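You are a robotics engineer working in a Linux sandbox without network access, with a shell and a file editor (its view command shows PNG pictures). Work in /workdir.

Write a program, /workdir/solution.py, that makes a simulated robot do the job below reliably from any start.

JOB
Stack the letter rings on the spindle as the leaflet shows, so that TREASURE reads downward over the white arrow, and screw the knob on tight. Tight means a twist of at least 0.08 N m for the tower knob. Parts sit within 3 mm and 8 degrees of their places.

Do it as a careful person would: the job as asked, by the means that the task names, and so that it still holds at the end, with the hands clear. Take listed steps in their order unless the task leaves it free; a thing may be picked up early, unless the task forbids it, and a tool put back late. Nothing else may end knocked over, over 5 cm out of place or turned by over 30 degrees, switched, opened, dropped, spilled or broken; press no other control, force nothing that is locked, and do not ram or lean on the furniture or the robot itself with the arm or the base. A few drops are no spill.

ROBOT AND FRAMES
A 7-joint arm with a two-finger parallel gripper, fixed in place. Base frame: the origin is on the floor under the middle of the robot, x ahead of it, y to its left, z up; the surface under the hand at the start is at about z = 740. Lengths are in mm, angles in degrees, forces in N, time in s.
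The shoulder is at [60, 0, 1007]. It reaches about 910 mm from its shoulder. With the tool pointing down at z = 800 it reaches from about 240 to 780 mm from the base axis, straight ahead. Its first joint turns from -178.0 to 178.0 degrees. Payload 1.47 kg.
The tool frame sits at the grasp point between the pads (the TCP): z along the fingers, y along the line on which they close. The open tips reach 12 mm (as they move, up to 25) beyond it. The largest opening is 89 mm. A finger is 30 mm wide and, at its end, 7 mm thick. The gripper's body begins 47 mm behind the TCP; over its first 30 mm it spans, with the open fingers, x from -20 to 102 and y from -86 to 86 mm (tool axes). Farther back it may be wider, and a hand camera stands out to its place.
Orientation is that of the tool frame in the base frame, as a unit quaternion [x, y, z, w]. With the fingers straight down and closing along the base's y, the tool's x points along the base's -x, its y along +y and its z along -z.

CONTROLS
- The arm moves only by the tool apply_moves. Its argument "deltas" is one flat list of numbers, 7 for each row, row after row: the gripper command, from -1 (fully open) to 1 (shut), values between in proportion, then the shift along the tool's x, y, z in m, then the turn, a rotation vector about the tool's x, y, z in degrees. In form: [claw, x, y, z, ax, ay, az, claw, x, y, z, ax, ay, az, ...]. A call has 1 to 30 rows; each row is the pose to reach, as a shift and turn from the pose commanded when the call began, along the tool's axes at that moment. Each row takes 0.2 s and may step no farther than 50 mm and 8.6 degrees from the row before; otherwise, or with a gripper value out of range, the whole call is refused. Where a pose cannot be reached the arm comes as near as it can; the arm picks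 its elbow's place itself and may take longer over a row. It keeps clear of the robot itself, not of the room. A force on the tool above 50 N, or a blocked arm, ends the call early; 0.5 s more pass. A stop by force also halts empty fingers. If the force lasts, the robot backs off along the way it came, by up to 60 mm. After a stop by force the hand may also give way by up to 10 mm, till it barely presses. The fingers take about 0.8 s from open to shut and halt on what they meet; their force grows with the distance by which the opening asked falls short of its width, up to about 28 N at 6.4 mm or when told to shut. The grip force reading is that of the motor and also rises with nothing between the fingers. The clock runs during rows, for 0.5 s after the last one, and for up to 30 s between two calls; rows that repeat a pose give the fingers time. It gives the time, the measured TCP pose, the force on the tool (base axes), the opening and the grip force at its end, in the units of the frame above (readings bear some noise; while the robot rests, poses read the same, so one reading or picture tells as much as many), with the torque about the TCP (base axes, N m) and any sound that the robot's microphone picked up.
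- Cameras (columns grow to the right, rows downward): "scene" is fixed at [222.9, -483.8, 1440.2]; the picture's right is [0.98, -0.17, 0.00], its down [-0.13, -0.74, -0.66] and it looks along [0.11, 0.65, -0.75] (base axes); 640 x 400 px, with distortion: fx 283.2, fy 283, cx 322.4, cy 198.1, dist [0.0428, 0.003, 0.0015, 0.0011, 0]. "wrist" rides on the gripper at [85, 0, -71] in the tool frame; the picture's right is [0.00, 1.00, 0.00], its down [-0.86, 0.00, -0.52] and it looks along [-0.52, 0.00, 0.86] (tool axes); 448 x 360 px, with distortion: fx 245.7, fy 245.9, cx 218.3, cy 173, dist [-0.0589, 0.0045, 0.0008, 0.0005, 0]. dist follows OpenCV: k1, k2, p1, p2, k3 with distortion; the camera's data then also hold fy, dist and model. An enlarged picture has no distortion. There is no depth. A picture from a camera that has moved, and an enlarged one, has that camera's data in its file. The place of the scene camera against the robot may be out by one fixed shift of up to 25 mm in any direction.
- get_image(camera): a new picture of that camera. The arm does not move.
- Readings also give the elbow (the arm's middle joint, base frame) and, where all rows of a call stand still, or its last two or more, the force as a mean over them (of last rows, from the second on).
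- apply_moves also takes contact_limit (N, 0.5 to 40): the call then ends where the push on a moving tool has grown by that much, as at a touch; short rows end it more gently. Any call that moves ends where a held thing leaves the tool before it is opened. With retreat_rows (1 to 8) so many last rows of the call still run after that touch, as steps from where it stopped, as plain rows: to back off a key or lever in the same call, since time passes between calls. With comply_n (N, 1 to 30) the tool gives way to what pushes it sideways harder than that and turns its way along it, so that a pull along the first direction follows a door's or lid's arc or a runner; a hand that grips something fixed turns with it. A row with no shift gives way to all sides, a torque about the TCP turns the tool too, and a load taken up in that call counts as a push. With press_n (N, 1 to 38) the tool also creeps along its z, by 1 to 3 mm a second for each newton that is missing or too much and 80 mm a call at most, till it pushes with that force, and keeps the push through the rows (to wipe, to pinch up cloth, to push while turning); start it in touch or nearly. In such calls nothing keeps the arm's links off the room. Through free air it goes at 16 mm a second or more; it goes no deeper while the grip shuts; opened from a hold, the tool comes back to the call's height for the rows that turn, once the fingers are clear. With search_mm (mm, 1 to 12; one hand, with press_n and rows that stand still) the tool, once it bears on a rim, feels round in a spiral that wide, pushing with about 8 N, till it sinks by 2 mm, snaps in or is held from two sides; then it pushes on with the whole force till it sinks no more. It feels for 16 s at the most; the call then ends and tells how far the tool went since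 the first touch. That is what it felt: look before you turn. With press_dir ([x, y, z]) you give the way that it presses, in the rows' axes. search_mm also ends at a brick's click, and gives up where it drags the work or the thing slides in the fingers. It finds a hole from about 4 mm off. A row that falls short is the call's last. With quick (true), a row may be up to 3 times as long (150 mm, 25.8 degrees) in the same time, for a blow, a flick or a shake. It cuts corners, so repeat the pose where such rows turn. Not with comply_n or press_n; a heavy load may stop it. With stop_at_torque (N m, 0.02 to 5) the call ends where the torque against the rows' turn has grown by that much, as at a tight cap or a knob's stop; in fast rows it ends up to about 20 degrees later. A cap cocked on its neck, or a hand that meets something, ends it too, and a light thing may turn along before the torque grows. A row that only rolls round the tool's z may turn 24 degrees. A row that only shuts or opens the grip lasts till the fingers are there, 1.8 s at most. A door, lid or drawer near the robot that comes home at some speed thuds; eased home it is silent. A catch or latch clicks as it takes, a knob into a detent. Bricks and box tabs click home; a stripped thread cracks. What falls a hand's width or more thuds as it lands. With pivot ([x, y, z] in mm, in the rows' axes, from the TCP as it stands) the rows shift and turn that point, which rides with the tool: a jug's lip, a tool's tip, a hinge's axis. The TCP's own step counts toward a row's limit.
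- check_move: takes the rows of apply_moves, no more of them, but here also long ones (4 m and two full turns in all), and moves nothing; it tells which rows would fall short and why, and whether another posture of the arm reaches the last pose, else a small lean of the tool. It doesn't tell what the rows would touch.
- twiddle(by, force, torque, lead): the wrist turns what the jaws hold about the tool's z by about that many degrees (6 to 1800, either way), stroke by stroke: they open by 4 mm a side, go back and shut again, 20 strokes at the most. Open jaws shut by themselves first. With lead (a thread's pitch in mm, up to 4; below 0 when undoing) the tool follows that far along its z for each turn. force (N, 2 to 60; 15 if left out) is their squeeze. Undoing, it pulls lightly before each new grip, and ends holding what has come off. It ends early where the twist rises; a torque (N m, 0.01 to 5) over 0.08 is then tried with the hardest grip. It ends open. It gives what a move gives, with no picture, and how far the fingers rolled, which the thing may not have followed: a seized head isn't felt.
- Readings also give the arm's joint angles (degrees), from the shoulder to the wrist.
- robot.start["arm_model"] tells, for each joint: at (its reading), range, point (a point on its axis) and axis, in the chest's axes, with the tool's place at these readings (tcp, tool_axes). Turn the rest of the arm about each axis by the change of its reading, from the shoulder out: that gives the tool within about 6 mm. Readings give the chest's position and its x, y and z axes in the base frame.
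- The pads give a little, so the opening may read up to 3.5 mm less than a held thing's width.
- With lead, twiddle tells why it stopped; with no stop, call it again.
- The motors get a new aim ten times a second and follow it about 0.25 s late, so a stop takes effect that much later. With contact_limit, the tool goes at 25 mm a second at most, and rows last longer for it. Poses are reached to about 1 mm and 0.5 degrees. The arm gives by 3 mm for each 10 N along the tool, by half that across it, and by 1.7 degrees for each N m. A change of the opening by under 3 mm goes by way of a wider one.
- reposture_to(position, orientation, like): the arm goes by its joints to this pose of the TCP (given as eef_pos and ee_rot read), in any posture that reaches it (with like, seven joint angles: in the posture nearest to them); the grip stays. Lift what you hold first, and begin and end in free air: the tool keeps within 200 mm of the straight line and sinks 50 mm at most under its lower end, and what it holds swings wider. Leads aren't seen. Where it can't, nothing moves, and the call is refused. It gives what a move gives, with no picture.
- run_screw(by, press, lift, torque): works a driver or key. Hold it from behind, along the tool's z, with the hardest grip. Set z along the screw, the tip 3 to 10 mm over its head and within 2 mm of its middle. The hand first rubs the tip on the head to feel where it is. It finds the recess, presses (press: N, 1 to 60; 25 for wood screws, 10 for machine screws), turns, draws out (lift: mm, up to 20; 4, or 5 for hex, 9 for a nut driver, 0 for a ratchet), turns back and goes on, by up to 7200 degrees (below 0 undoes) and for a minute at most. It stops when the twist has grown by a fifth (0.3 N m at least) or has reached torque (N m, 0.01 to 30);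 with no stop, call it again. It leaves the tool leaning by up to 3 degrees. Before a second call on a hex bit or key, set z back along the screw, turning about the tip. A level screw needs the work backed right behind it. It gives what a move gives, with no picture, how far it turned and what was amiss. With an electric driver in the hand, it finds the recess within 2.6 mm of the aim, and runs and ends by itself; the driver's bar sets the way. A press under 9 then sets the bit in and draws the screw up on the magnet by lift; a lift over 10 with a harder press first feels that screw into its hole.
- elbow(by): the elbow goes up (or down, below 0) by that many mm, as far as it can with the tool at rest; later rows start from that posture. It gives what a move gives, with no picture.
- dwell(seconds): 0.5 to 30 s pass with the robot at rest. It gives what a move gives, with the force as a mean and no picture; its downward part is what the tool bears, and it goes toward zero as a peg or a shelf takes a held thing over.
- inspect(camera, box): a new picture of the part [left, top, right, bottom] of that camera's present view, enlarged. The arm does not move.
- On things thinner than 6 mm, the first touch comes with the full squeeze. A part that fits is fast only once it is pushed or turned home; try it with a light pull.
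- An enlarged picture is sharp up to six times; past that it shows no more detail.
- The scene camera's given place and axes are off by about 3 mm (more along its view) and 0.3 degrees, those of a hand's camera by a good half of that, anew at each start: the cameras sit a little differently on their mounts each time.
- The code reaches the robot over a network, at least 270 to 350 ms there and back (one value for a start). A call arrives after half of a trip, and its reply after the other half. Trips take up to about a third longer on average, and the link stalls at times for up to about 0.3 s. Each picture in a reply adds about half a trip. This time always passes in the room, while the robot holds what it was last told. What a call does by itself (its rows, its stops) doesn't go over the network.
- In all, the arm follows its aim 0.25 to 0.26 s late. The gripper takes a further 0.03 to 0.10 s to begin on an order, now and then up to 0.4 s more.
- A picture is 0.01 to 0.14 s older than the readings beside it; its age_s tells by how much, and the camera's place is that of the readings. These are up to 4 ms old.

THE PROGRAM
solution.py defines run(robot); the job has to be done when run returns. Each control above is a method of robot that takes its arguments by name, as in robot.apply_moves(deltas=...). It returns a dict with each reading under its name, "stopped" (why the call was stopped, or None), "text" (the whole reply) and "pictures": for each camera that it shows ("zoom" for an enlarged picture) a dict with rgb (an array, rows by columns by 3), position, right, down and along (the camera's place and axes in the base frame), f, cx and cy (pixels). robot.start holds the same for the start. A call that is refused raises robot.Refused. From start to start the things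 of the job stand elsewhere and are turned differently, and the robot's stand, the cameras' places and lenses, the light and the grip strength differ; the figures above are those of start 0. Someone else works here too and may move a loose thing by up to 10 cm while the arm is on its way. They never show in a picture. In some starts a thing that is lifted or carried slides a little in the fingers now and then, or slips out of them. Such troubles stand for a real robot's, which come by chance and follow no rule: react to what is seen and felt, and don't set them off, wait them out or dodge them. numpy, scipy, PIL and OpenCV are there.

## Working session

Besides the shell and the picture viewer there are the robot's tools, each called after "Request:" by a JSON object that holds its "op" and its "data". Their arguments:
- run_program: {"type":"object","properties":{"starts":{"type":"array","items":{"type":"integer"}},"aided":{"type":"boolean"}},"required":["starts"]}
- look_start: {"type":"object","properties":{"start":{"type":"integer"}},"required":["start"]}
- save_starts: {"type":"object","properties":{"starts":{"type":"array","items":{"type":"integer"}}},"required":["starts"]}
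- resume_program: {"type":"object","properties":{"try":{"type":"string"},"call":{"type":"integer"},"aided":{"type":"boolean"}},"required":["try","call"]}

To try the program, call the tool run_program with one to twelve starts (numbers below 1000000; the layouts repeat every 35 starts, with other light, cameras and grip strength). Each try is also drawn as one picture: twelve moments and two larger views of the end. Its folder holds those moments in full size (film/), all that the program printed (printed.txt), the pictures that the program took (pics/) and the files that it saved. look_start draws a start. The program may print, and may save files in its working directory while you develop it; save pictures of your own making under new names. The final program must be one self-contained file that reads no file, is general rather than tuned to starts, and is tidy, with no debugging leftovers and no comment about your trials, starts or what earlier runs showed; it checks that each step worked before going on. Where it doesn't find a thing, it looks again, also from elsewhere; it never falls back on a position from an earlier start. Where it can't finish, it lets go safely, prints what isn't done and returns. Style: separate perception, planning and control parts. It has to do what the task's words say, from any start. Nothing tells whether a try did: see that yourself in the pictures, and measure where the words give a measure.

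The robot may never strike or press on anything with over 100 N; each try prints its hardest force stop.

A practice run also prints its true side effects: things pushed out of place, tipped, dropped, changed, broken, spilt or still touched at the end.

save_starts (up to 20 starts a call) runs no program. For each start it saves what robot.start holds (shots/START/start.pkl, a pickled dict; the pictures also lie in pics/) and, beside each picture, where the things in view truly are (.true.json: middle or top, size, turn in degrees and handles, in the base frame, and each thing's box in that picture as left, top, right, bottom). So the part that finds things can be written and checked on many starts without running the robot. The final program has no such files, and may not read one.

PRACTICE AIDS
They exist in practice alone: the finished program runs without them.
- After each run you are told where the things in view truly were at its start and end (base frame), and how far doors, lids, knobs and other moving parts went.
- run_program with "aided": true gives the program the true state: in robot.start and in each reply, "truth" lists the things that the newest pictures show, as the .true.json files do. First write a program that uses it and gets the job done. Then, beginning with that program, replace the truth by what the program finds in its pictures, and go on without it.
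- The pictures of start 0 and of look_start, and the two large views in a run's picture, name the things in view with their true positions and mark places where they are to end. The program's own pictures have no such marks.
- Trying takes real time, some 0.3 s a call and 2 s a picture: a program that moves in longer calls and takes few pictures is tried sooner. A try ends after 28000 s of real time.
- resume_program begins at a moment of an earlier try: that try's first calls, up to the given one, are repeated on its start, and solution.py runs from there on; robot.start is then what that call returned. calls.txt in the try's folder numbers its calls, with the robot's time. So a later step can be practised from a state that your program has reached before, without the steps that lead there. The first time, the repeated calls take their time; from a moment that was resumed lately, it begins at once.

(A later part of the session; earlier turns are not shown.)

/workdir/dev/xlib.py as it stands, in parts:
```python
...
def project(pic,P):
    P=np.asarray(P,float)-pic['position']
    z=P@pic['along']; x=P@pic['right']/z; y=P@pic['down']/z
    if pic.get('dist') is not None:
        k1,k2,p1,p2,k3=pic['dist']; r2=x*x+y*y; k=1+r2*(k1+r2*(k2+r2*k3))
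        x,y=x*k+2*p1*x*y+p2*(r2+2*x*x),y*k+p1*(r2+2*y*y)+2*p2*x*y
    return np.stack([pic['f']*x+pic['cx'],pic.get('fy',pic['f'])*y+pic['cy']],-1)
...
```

View /workdir/pics/t1.png

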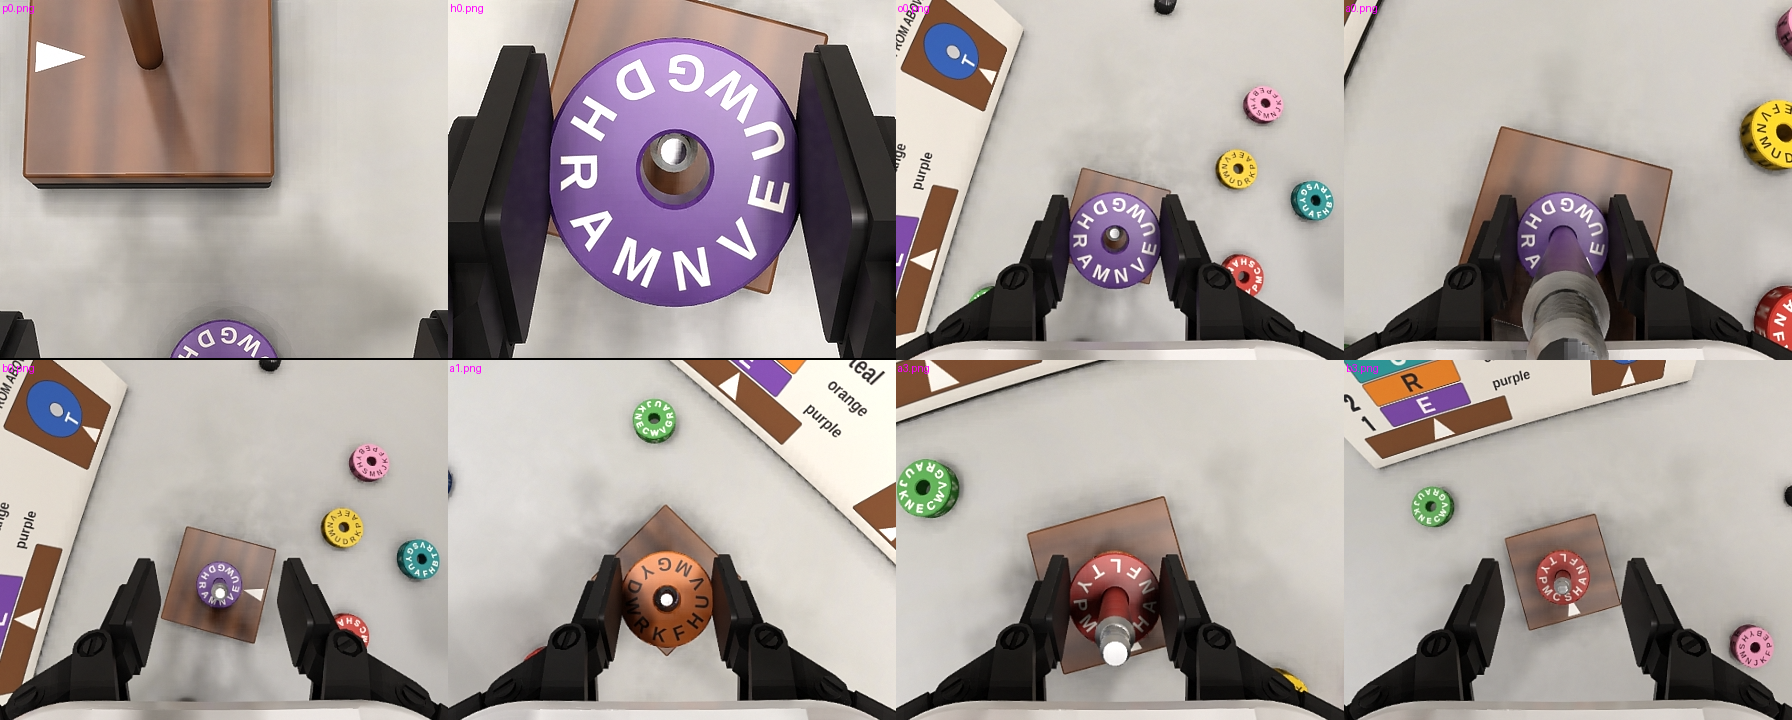

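View /workdir/pics/t.png

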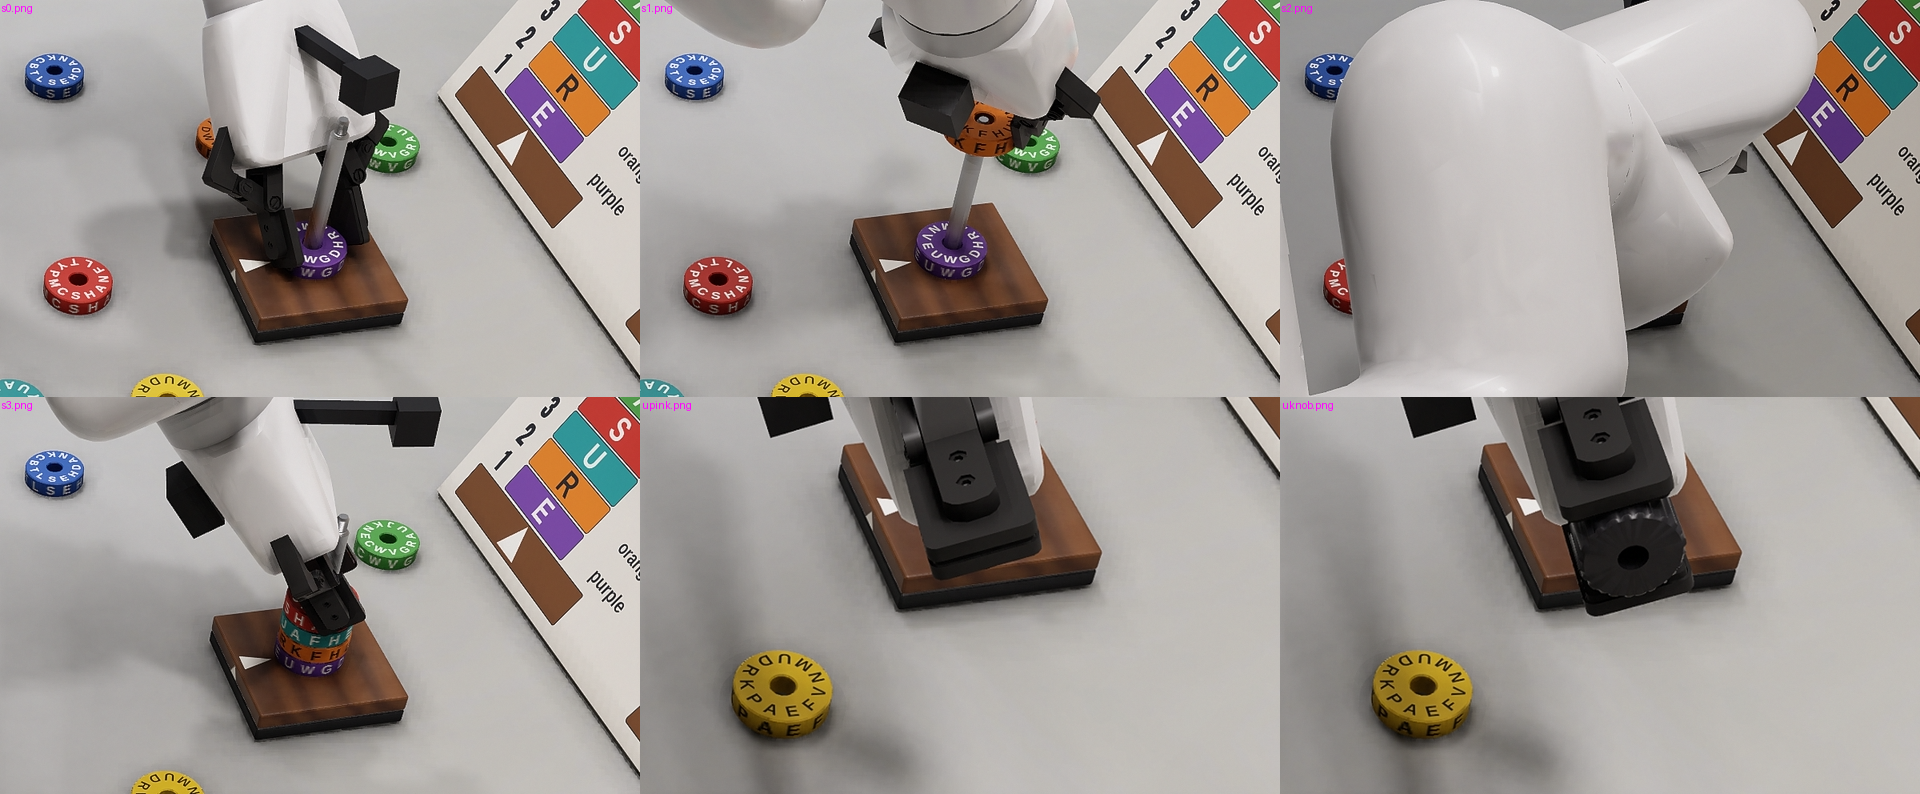

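```bash
cd /workdir/runs/010_start0; cut -c1-250 printed.txt | sed -n '57,72p'; cat calls.txt | sed -n '76,84p'
```

```text
cmd [593.1 200.3 835.3] t 120.8 pos [593.1, 200.3, 835.3] rerr [0. 0. 0.] F [0.3, 0.1, 0.1] M [0.01, 0.02, -0.04] op 46.2 27.8 q [46.1, 20.8, -24.9, 124.3, -55.6, 15.8, 91.4]
TRUTH [([595.0, 200.0, 773.0], -90.0, 0), ([595.0, 200.0, 786.0], -84.0, 0), ([595.0, 200.0, 799.0], -90.0, 0), ([595.0, 200.0, 812.0], -90.0, 0), ([595.0, 200.0, 811.0], -90.0, 0)]
cmd [593.1 200.3 835.3] t 123.5 pos [593.1, 200.3, 835.4] rerr [0. 0. 0.] F [0.0, 0.1, 0.2] M [-0.02, 0.0, 0.0] op 61.6 0.2 q [46.1, 20.8, -24.9, 124.3, -55.6, 15.8, 91.5]
cmd [593.1 200.3 930. ] t 125.5 pos [592.4, 200.4, 929.6] rerr [ 0.11 -0.01  0.03] F [-0.6, -0.2, 0.1] M [-0.01, -0.01, 0.04] op 61.6 0.1 q [44.0, 8.3, -19.9, 123.6, -43.9, 27.7, 76.0]
TRUTH [([595.0, 200.0, 772.0], -90.0, 0), ([595.0, 200.0, 785.0], -84.0, 0), ([595.0, 200.0, 798.0], -90.0, 0), ([595.0, 200.0, 811.0], -90.0, 0), ([595.0, 200.0, 811.0], -90.0, 0)]
cmd [445.   4. 950.] t 128.8 pos [445.4, 3.8, 949.3] rerr [ 0.25 -0.03 -0.14] F [0.0, 0.6, -0.1] M [-0.02, 0.01, -0.01] op 65.8 0.1 q [39.2, -18.7, -36.1, 135.3, -12.2, 60.5, -30.3]
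cmd [445.   4. 765.] t 130.8 pos [448.5, 1.3, 768.5] rerr [-0.38 -0.63 -0.29] F [2.0, -3.8, 9.7] M [-0.26, -0.2, -0.03] op 67.9 4.1 q [39.5, 10.1, -37.3, 146.3, 13.3, 25.7, -50.0]
cmd [445.   4. 765.] t 132.2 pos [442.6, 7.0, 765.1] rerr [0.42 0.52 0.47] F [-0.3, 1.2, 9.2] M [0.14, 0.03, 0.02] op 22.8 21.9 q [39.0, 10.3, -36.2, 146.4, 14.8, 26.5, -51.6]
cmd [445.   4. 950.] t 134.3 pos [443.4, 4.5, 947.2] rerr [0.23 0.7  0.37] F [0.0, -0.6, 1.1] M [0.01, -0.03, 0.02] op 0.0 22.7 q [41.1, -18.7, -37.7, 135.2, -12.7, 61.1, -30.2]
cmd [ 430. -100. 1050.] t 137.1 pos [430.7, -98.7, 1046.1] rerr [0.4  0.6  0.34] F [0.6, -0.1, -0.7] M [0.02, 0.01, -0.04] op 0.0 22.9 q [23.3, -21.8, -32.1, 121.8, -11.4, 77.9, 25.3]
cmd [ 430. -100. 1050.] t 140.6 pos [430.1, -100.1, 1050.2] rerr [ 0.09 -0.13  0.33] F [0.7, 0.2, 0.1] M [0.03, 0.0, 0.0] op 0.0 22.7 q [26.7, 10.7, -3.8, 126.3, -67.8, 114.9, 70.4]
cmd [ 430. -100. 1050.] t 144.5 pos [429.5, -100.8, 1049.6] rerr [-0.19  0.17 -0.27] F [-0.3, 0.1, -0.2] M [0.01, 0.02, -0.04] op 0.0 22.2 q [21.9, -22.1, -30.8, 121.8, -11.6, 77.9, 25.7]
cmd [445.   4. 950.] t 147.3 pos [444.5, 3.8, 950.4] rerr [-0.16  0.43 -0.04] F [-0.6, -0.8, 0.2] M [-0.01, 0.0, -0.04] op 0.0 22.9 q [39.6, -18.7, -36.2, 135.0, -12.7, 61.3, -29.8]
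STOP stopped in row 6: the force on the tool passed its limit at 50 N (the readings are from after the stop); the commanded pose is now the measured one
cmd [444.8   4.2 777.6] t 149.4 pos [444.8, 4.2, 777.6] rerr [0. 0. 0.] F [-1.2, 0.2, 0.2] M [-0.04, -0.1, 0.0] op 0.0 22.5 q [40.3, 8.1, -38.3, 145.9, 10.4, 28.7, -47.8]
cmd [444.8   4.2 777.6] t 151.2 pos [445.4, 4.6, 776.8] rerr [ 0.07  0.15 -0.  ] F [-0.3, 0.2, 0.0] M [-0.01, -0.02, 0.0] op 65.5 0.1 q [40.1, 8.4, -38.1, 145.7, 10.9, 28.8, -48.2]
76 125.5 s apply_moves
77 125.8 s get_image
78 128.8 s apply_moves
79 130.8 s apply_moves
80 132.2 s apply_moves
81 134.3 s apply_moves
82 137.1 s apply_moves
83 140.6 s apply_moves
84 140.9 s inspect
```

```bash
cd /workdir; cat > dev/glyph1.py <<'E'
import sys; sys.path.insert(0,'dev')
from xlib import *
from scipy.optimize import least_squares
from scipy.ndimage import map_coordinates
rings=[(626,64,75),(591,364,-49),(364,112,136),(436,221,-20),(710,332,87),(445,4,26),(466,98,-133),(477,471,-86)]
rows=[];cells={}
SEQ=['EUWGDHRAMNV','RKFHUVMGYDW','UAFHBTRVSGY','SHANFLTYPMC','AUJKNECWVGR','EBYHSMNJKFP','RKPAEFVNMUD','TLSEHDANKCB']
for i,(a,b,yaw) in enumerate(rings):
    pic=pickle.load(open(f'runs/004_start0/z{i}.pkl','rb'))
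    im=pic['rgb'].astype(np.float32)
    sat=im.max(2)-im.min(2)
    # circle fit on outer silhouette
    c=np.array([a,b,753.]); t=np.linspace(0,2*np.pi,180,endpoint=False); e=np.stack([np.cos(t),np.sin(t),0*t],1)
    for it in range(3):
        r=np.arange(21.8,28,0.05) if it else np.arange(20,30,0.05)
        q=project(pic,c+r[None,:,None]*e[:,None]); v=map_coordinates(sat,[q[...,1],q[...,0]],order=1)
        g=cv2.GaussianBlur(v,(0,0),sigmaX=3,sigmaY=0.01); rr=r[np.argmin(np.gradient(g,axis=1),1)]
        f=least_squares(lambda p:p[0]*e[:,0]+p[1]*e[:,1]+p[2]-rr,[0,0,24],loss='soft_l1',f_scale=0.1); c[:2]+=f.x[:2]
    print(i,c-[a,b,753],f.x[2]); sc=f.x[2]/24
    row=[]
    for k in range(11):
        an=np.radians(yaw-90+k*360/11); er=np.array([np.cos(an),np.sin(an),0]); et=np.array([-np.sin(an),np.cos(an),0])
        u=np.arange(-5,5.01,1/16); v=np.arange(12,24.01,1/16)
        q=project(pic,c+sc*(u[None,:,None]*et+v[:,None,None]*er)).astype(np.float32)
        p=cv2.remap(pic['rgb'],q[...,0],q[...,1],cv2.INTER_CUBIC); cells[i,k]=p
        p=p.copy(); p[::16]=p[::16]*0.7; p[:,::16]=p[:,::16]*0.7; p[:,80]=0
        row.append(p)
    rows.append(np.hstack(row))
cv2.imwrite('pics/t.png',np.vstack(rows)[:,:,::-1]); pickle.dump((SEQ,cells),open('dev/cells.pkl','wb'))
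E
python3 dev/glyph1.py
```

```text
0 [ 3.36274373 -0.11254613  0.        ] 23.717412923936898
1 [2.39533662 0.78733388 0.        ] 23.752109139637565
2 [2.56207866 0.83131489 0.        ] 23.721823690512064
3 [2.38271564 1.20034898 0.        ] 23.74870057866917
4 [2.41825627 0.72272414 0.        ] 23.72735951316041
5 [ 3.03271726 -0.17348609  0.        ] 23.764338330544664
6 [2.67158422 0.78035715 0.        ] 23.738184126753325
7 [2.09126981 1.0903601  0.        ] 23.728554260797672
```

View /workdir/pics/t.png

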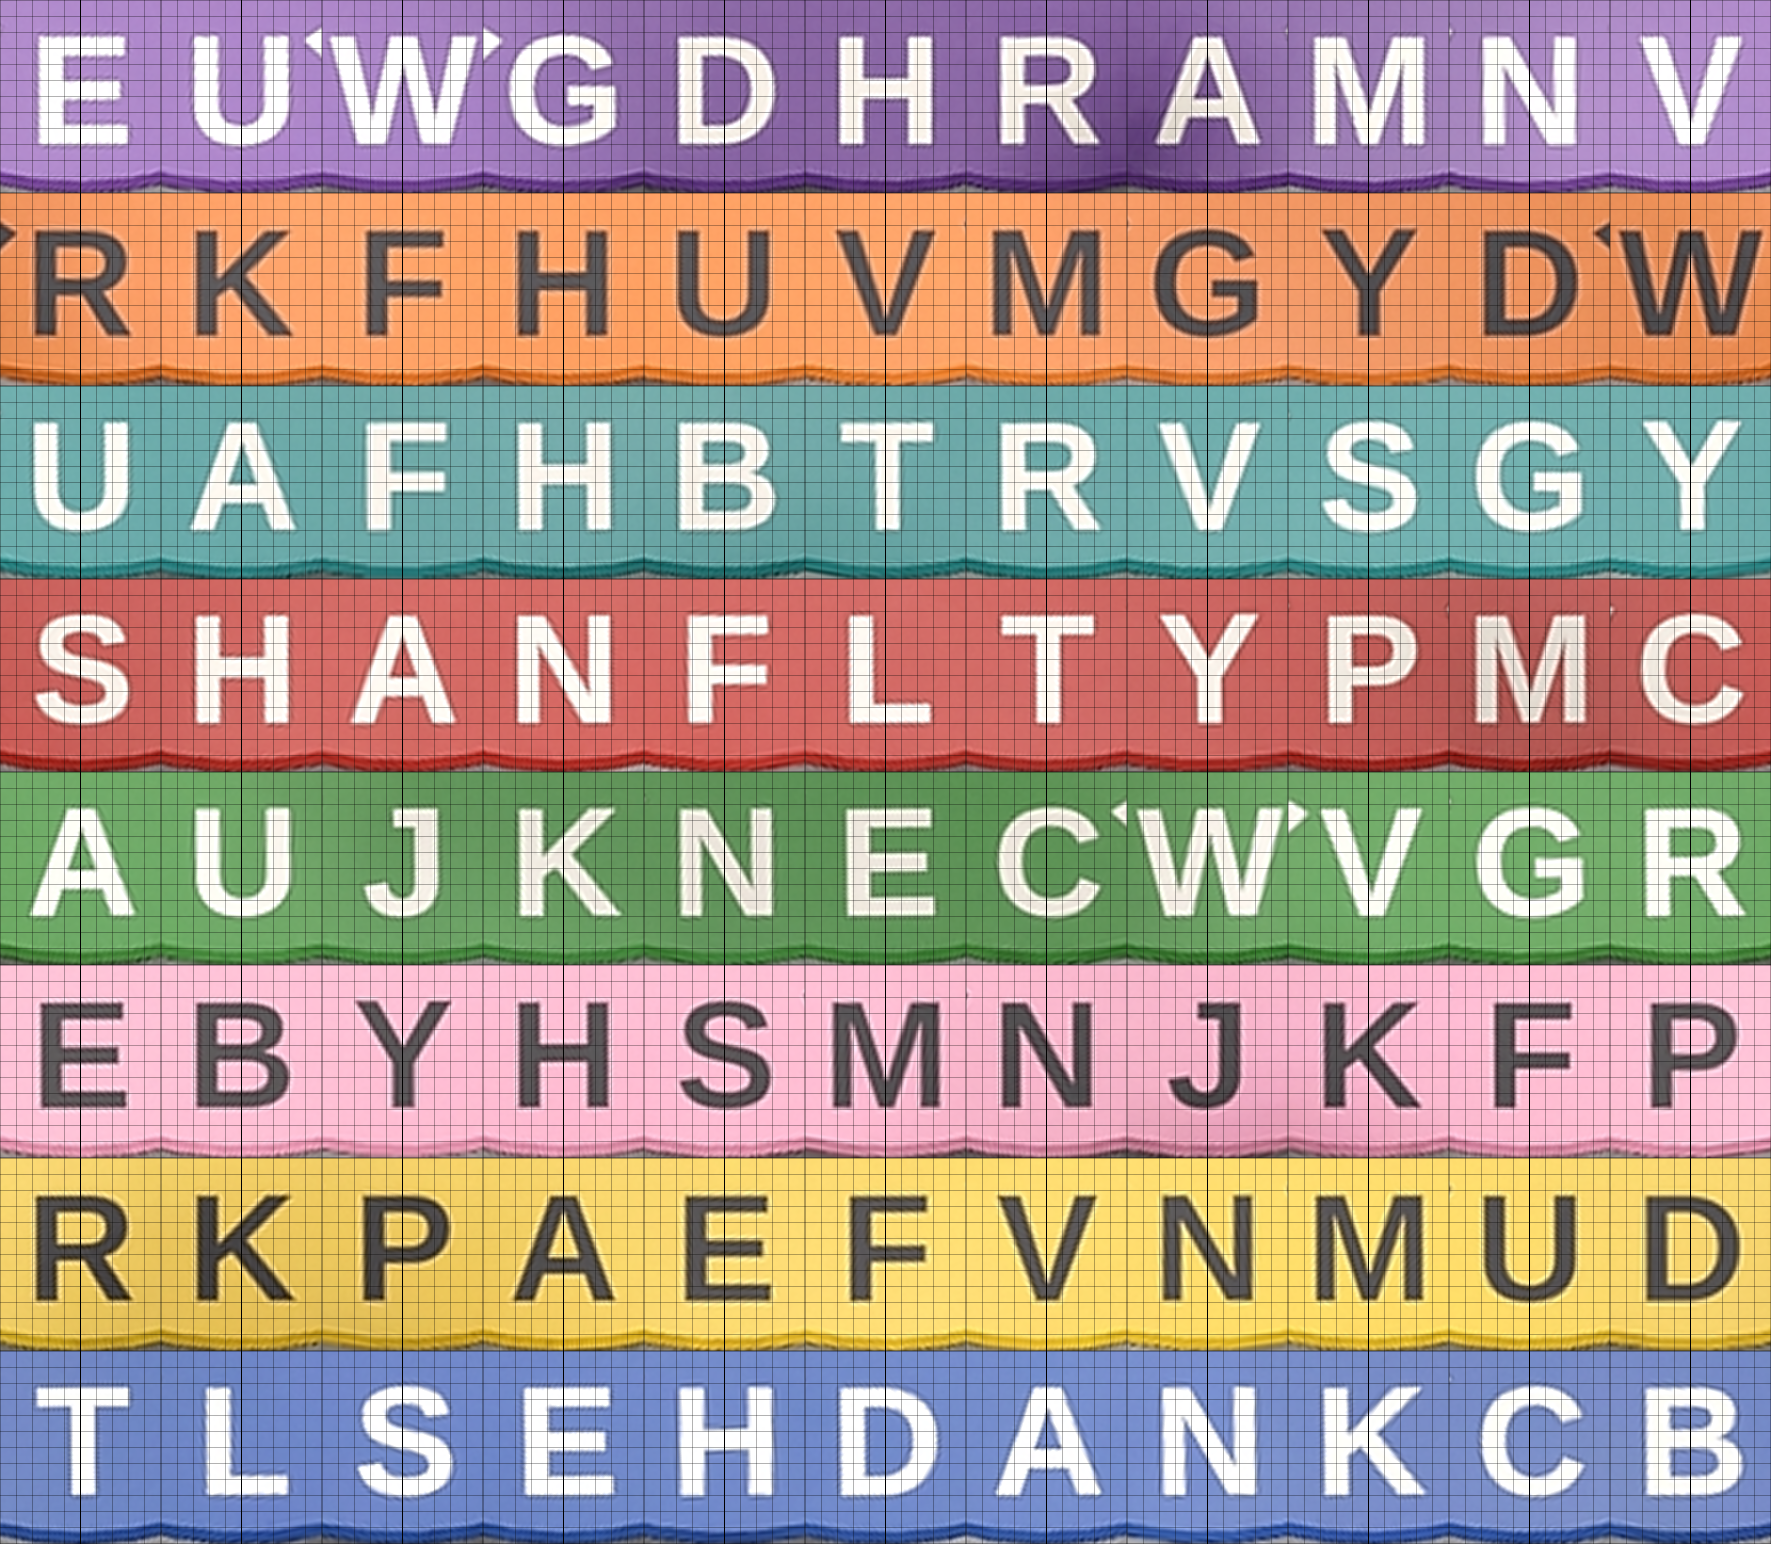

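```bash
cd /workdir; ls; ls dev runs; cat dev/xlib.py; cat dev/glyph1.py; cat solution.py
```

```text
dev
pics
runs
shots
solution.py
start0
dev:
cells.pkl
glyph1.py
meas1.py
mont.py
xlib.py

runs:
003_start15
004_start0
005_start0
006_start0
007_start0
008_start0
009_start0
010_start0
import numpy as np, cv2, time, pickle, json
from scipy.spatial.transform import Rotation as Rot

def tool_frame(yaw, tilt=0.0, toward=0.0):
    """tool x at azimuth yaw, fingers down; then fingers swung by tilt toward azimuth `toward`"""
    a=np.radians(yaw)
    x=np.array([np.cos(a),np.sin(a),0]); z=np.array([0,0,-1.0])
    R=np.column_stack([x,np.cross(z,x),z])
    b=np.radians(toward)
    ax=np.cross(z,[np.cos(b),np.sin(b),0])
    return Rot.from_rotvec(ax*np.radians(tilt)).as_matrix()@R

class X:
    def __init__(s,robot):
        s.r=robot; s.last=robot.start; s.sync(); s.g=-1.0; s.n=0
    def sync(s):
        s.p=np.array(s.last['eef_pos'],float); s.R=Rot.from_quat(s.last['ee_rot']).as_matrix()
    def go(s,p=None,R=None,g=None,step=45,astep=8,hold=1,verbose=True,**kw):
        p=s.p if p is None else np.array(p,float); R=s.R if R is None else R
        if g is not None: s.g=g
        if np.linalg.norm(np.array(s.last['eef_pos'])-s.p)>4: s.sync()
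        while True:
            d=s.R.T@(p-s.p); w=Rot.from_matrix(s.R.T@R).as_rotvec(degrees=True)
            n=int(max(1,np.ceil(np.linalg.norm(d)/step),np.ceil(np.linalg.norm(w)/astep)))
            m=min(n,30-hold)
            rows=[[s.g,*(d*(i+1)/n/1000),*(w*(i+1)/n)] for i in range(m)]
            rows+=[rows[-1]]*hold
            s.last=s.r.apply_moves(deltas=[float(v) for r in rows for v in r],**kw)
            s.p=s.p+s.R@d*m/n; s.R=s.R@Rot.from_rotvec(w*m/n,degrees=True).as_matrix()
            if s.last['stopped']:
                print('STOP',s.last['stopped']); s.sync(); break
            if m==n: break
        if verbose: s.say('cmd',s.p.round(1))
        return s.last
    def say(s,*a):
        l=s.last
        Rm=Rot.from_quat(l['ee_rot']).as_matrix()
        print(*a,'t',l['t'],'pos',l['eef_pos'],'rerr',Rot.from_matrix(Rm@s.R.T).as_rotvec(degrees=True).round(2),'F',l['contact_force'],'M',l['moment'],'op',l['opening'],l['finger_force'],'q',l['joint angles'])
    def rep(s,p,R,like=None):
        kw={} if like is None else {'like':[float(v) for v in like]}
        s.last=s.r.reposture_to(position=[float(v) for v in p],orientation=[float(v) for v in Rot.from_matrix(R).as_quat()],**kw)
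        s.p=np.array(p,float); s.R=R; s.say('rep',s.p.round(1))
    def save(s,name,pic):
        pic={k:pic[k] for k in pic}
        cv2.imwrite(name+'.png',np.asarray(pic['rgb'])[:,:,::-1])
        pic['state']={k:s.last[k] for k in ('eef_pos','ee_rot','opening','joint angles')}
        pickle.dump(pic,open(name+'.pkl','wb'))
    def shot(s,name,cam='wrist'):
        r=s.r.get_image(camera=cam); p=r['pictures'][cam]; s.save(name,p); return p
    def zoom(s,name,cam,box):
        r=s.r.inspect(camera=cam,box=[int(round(b)) for b in box]); p=r['pictures']['zoom']; s.save(name,p); return p

def project(pic,P):
    P=np.asarray(P,float)-pic['position']
    z=P@pic['along']; x=P@pic['right']/z; y=P@pic['down']/z
    if pic.get('dist') is not None:
        k1,k2,p1,p2,k3=pic['dist']; r2=x*x+y*y; k=1+r2*(k1+r2*(k2+r2*k3))
        x,y=x*k+2*p1*x*y+p2*(r2+2*x*x),y*k+p1*(r2+2*y*y)+2*p2*x*y
    return np.stack([pic['f']*x+pic['cx'],pic.get('fy',pic['f'])*y+pic['cy']],-1)
def look(target,yaw,dist,elev=90):
    """tool pose that has the wrist camera at dist from target, looking down at elev; tool x toward yaw"""
    R=tool_frame(yaw,31.2-(90-elev),yaw)
    al=R@np.array([-0.518,0,0.8554])
    cam=np.array(target,float)-al*dist
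    return cam-R@np.array([85,0,-71.]),R

def G(w): return 1-2*w/88.9
def wrap(a): return (a+180)%360-180
import sys; sys.path.insert(0,'dev')
from xlib import *
from scipy.optimize import least_squares
from scipy.ndimage import map_coordinates
rings=[(626,64,75),(591,364,-49),(364,112,136),(436,221,-20),(710,332,87),(445,4,26),(466,98,-133),(477,471,-86)]
rows=[];cells={}
SEQ=['EUWGDHRAMNV','RKFHUVMGYDW','UAFHBTRVSGY','SHANFLTYPMC','AUJKNECWVGR','EBYHSMNJKFP','RKPAEFVNMUD','TLSEHDANKCB']
for i,(a,b,yaw) in enumerate(rings):
    pic=pickle.load(open(f'runs/004_start0/z{i}.pkl','rb'))
    im=pic['rgb'].astype(np.float32)
    sat=im.max(2)-im.min(2)
    # circle fit on outer silhouette
    c=np.array([a,b,753.]); t=np.linspace(0,2*np.pi,180,endpoint=False); e=np.stack([np.cos(t),np.sin(t),0*t],1)
    for it in range(3):
        r=np.arange(21.8,28,0.05) if it else np.arange(20,30,0.05)
        q=project(pic,c+r[None,:,None]*e[:,None]); v=map_coordinates(sat,[q[...,1],q[...,0]],order=1)
        g=cv2.GaussianBlur(v,(0,0),sigmaX=3,sigmaY=0.01); rr=r[np.argmin(np.gradient(g,axis=1),1)]
        f=least_squares(lambda p:p[0]*e[:,0]+p[1]*e[:,1]+p[2]-rr,[0,0,24],loss='soft_l1',f_scale=0.1); c[:2]+=f.x[:2]
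    print(i,c-[a,b,753],f.x[2]); sc=f.x[2]/24
    row=[]
    for k in range(11):
        an=np.radians(yaw-90+k*360/11); er=np.array([np.cos(an),np.sin(an),0]); et=np.array([-np.sin(an),np.cos(an),0])
        u=np.arange(-5,5.01,1/16); v=np.arange(12,24.01,1/16)
        q=project(pic,c+sc*(u[None,:,None]*et+v[:,None,None]*er)).astype(np.float32)
        p=cv2.remap(pic['rgb'],q[...,0],q[...,1],cv2.INTER_CUBIC); cells[i,k]=p
        p=p.copy(); p[::16]=p[::16]*0.7; p[:,::16]=p[:,::16]*0.7; p[:,80]=0
        row.append(p)
    rows.append(np.hstack(row))
cv2.imwrite('pics/t.png',np.vstack(rows)[:,:,::-1]); pickle.dump((SEQ,cells),open('dev/cells.pkl','wb'))
import numpy as np, cv2, time, pickle, json
from scipy.spatial.transform import Rotation as Rot

def tool_frame(yaw, tilt=0.0, toward=0.0):
    """tool x at azimuth yaw, fingers down; then fingers swung by tilt toward azimuth `toward`"""
    a=np.radians(yaw)
    x=np.array([np.cos(a),np.sin(a),0]); z=np.array([0,0,-1.0])
    R=np.column_stack([x,np.cross(z,x),z])
    b=np.radians(toward)
    ax=np.cross(z,[np.cos(b),np.sin(b),0])
    return Rot.from_rotvec(ax*np.radians(tilt)).as_matrix()@R

class X:
    def __init__(s,robot):
        s.r=robot; s.last=robot.start; s.sync(); s.g=-1.0; s.n=0
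    def sync(s):
        s.p=np.array(s.last['eef_pos'],float); s.R=Rot.from_quat(s.last['ee_rot']).as_matrix()
    def go(s,p=None,R=None,g=None,step=45,astep=8,hold=1,verbose=True,**kw):
        p=s.p if p is None else np.array(p,float); R=s.R if R is None else R
        if g is not None: s.g=g
        if np.linalg.norm(np.array(s.last['eef_pos'])-s.p)>4: s.sync()
        while True:
            d=s.R.T@(p-s.p); w=Rot.from_matrix(s.R.T@R).as_rotvec(degrees=True)
            n=int(max(1,np.ceil(np.linalg.norm(d)/step),np.ceil(np.linalg.norm(w)/astep)))
            m=min(n,30-hold)
            rows=[[s.g,*(d*(i+1)/n/1000),*(w*(i+1)/n)] for i in range(m)]
            rows+=[rows[-1]]*hold
            s.last=s.r.apply_moves(deltas=[float(v) for r in rows for v in r],**kw)
            s.p=s.p+s.R@d*m/n; s.R=s.R@Rot.from_rotvec(w*m/n,degrees=True).as_matrix()
            if s.last['stopped']:
                print('STOP',s.last['stopped']); s.sync(); break
            if m==n: break
        if verbose: s.say('cmd',s.p.round(1))
        return s.last
    def say(s,*a):
        l=s.last
        Rm=Rot.from_quat(l['ee_rot']).as_matrix()
        print(*a,'t',l['t'],'pos',l['eef_pos'],'rerr',Rot.from_matrix(Rm@s.R.T).as_rotvec(degrees=True).round(2),'F',l['contact_force'],'M',l['moment'],'op',l['opening'],l['finger_force'],'q',l['joint angles'])
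    def rep(s,p,R,like=None):
        kw={} if like is None else {'like':[float(v) for v in like]}
        s.last=s.r.reposture_to(position=[float(v) for v in p],orientation=[float(v) for v in Rot.from_matrix(R).as_quat()],**kw)
        s.p=np.array(p,float); s.R=R; s.say('rep',s.p.round(1))
    def save(s,name,pic):
        pic={k:pic[k] for k in pic}
        cv2.imwrite(name+'.png',np.asarray(pic['rgb'])[:,:,::-1])
        pic['state']={k:s.last[k] for k in ('eef_pos','ee_rot','opening','joint angles')}
        pickle.dump(pic,open(name+'.pkl','wb'))
    def shot(s,name,cam='wrist'):
        r=s.r.get_image(camera=cam); p=r['pictures'][cam]; s.save(name,p); return p
    def zoom(s,name,cam,box):
        r=s.r.inspect(camera=cam,box=[int(round(b)) for b in box]); p=r['pictures']['zoom']; s.save(name,p); return p

def project(pic,P):
    P=np.asarray(P,float)-pic['position']
    z=P@pic['along']; x=P@pic['right']/z; y=P@pic['down']/z
    if pic.get('dist') is not None:
        k1,k2,p1,p2,k3=pic['dist']; r2=x*x+y*y; k=1+r2*(k1+r2*(k2+r2*k3))
        x,y=x*k+2*p1*x*y+p2*(r2+2*x*x),y*k+p1*(r2+2*y*y)+2*p2*x*y
    return np.stack([pic['f']*x+pic['cx'],pic.get('fy',pic['f'])*y+pic['cy']],-1)
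def look(target,yaw,dist,elev=90):
    """tool pose that has the wrist camera at dist from target, looking down at elev; tool x toward yaw"""
    R=tool_frame(yaw,31.2-(90-elev),yaw)
    al=R@np.array([-0.518,0,0.8554])
    cam=np.array(target,float)-al*dist
    return cam-R@np.array([85,0,-71.]),R

def G(w): return 1-2*w/88.9
def wrap(a): return (a+180)%360-180
def run(robot):
    x=X(robot)
    x.rep([450,200,1000],tool_frame(24),[27,0,0,100,0,80,0])
    S=np.array([595,200.])
    rings=[(626,64,75,90,40),(591,364,-49,86,37),(364,112,136,-59,40),(436,221,-20,55,35)]
    def turn(p,y0,y1,th,**kw):
        n=int(abs(y1-y0)//45)+1; p0=x.p.copy()
        for i in range(n): x.go(p0+(np.array(p)-p0)*(i+1)/n,tool_frame(y0+(y1-y0)*(i+1)/n,th,y0+(y1-y0)*(i+1)/n),verbose=i==n-1,**kw)
    def truth(c,name):
        r=robot.get_image(camera='wrist'); x.save(name,r['pictures']['wrist'])
        T=[t for t in r['truth'] if np.hypot(t['centre'][0]-c[0],t['centre'][1]-c[1])<60]
        print('TRUTH',[(t['centre'],t['yaw'],t['tilt']) for t in T]); return T
    cur=24
    s=robot.start['pictures']['scene']
    for i,(a,b,yaw,y0,th) in enumerate(rings):
        d=wrap(-90-yaw); y1=y0+d
        print('--- ring',i,y0,y1)
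        c=np.array([-11,0,19.5])
        o0=tool_frame(y0,th,y0)@c; o1=tool_frame(y1,th,y1)@c
        turn(np.array([a,b,910])-o0,cur,y0,th,g=G(66))
        x.zoom(f'p{i}','wrist',[218-80,152-64,218+80,152+64])
        x.go(np.array([a,b,770])-o0)
        x.go(np.array([a,b,746.5])-o0,step=5,contact_limit=5)
        x.go(g=1,hold=2)
        x.go(np.array([a,b,910])-o0)
        turn(np.array([*S,910])-o1,y0,y1,th); cur=y1
        x.zoom(f'h{i}','wrist',[218-80,242-64,218+80,242+64])
        truth(S,f'o{i}')
        e=np.array(x.last['eef_pos'])-x.p
        x.go(np.array([*(S-e[:2]),893])-o1)
        x.go(np.array([*(x.p+o1)[:2],771.5+13*i-2])-o1,step=5,contact_limit=6)
        truth(S,f'a{i}')
        u=project(s,[*S,840]); x.zoom(f's{i}','scene',[u[0]-64,u[1]-40,u[0]+64,u[1]+40])
        x.go(g=G(62),hold=2)
        x.go([*x.p[:2],930],step=20)
        truth(S,f'b{i}')
    # undersides
    for nm,a,b,y0,z in (('pink',445,4,41,765),('knob',603,-115,30,769)):
        x.go([a,b,950],tool_frame(y0),g=G(66)); x.go([a,b,z]); x.go(g=1,hold=2); x.go([a,b,950])
        P=np.array([430,-100,1050.]); x.go(P,tool_frame(-30))
        x.go(P,tool_frame(-30,95,-100))
        u=project(s,P+x.R[:,2]*20); x.zoom('u'+nm,'scene',[u[0]-48,u[1]-30,u[0]+48,u[1]+30])
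        x.go(P,tool_frame(-30)); x.go([a,b,950],tool_frame(y0)); x.go([a,b,z]); x.go(g=G(66)); x.go([a,b,950])
```

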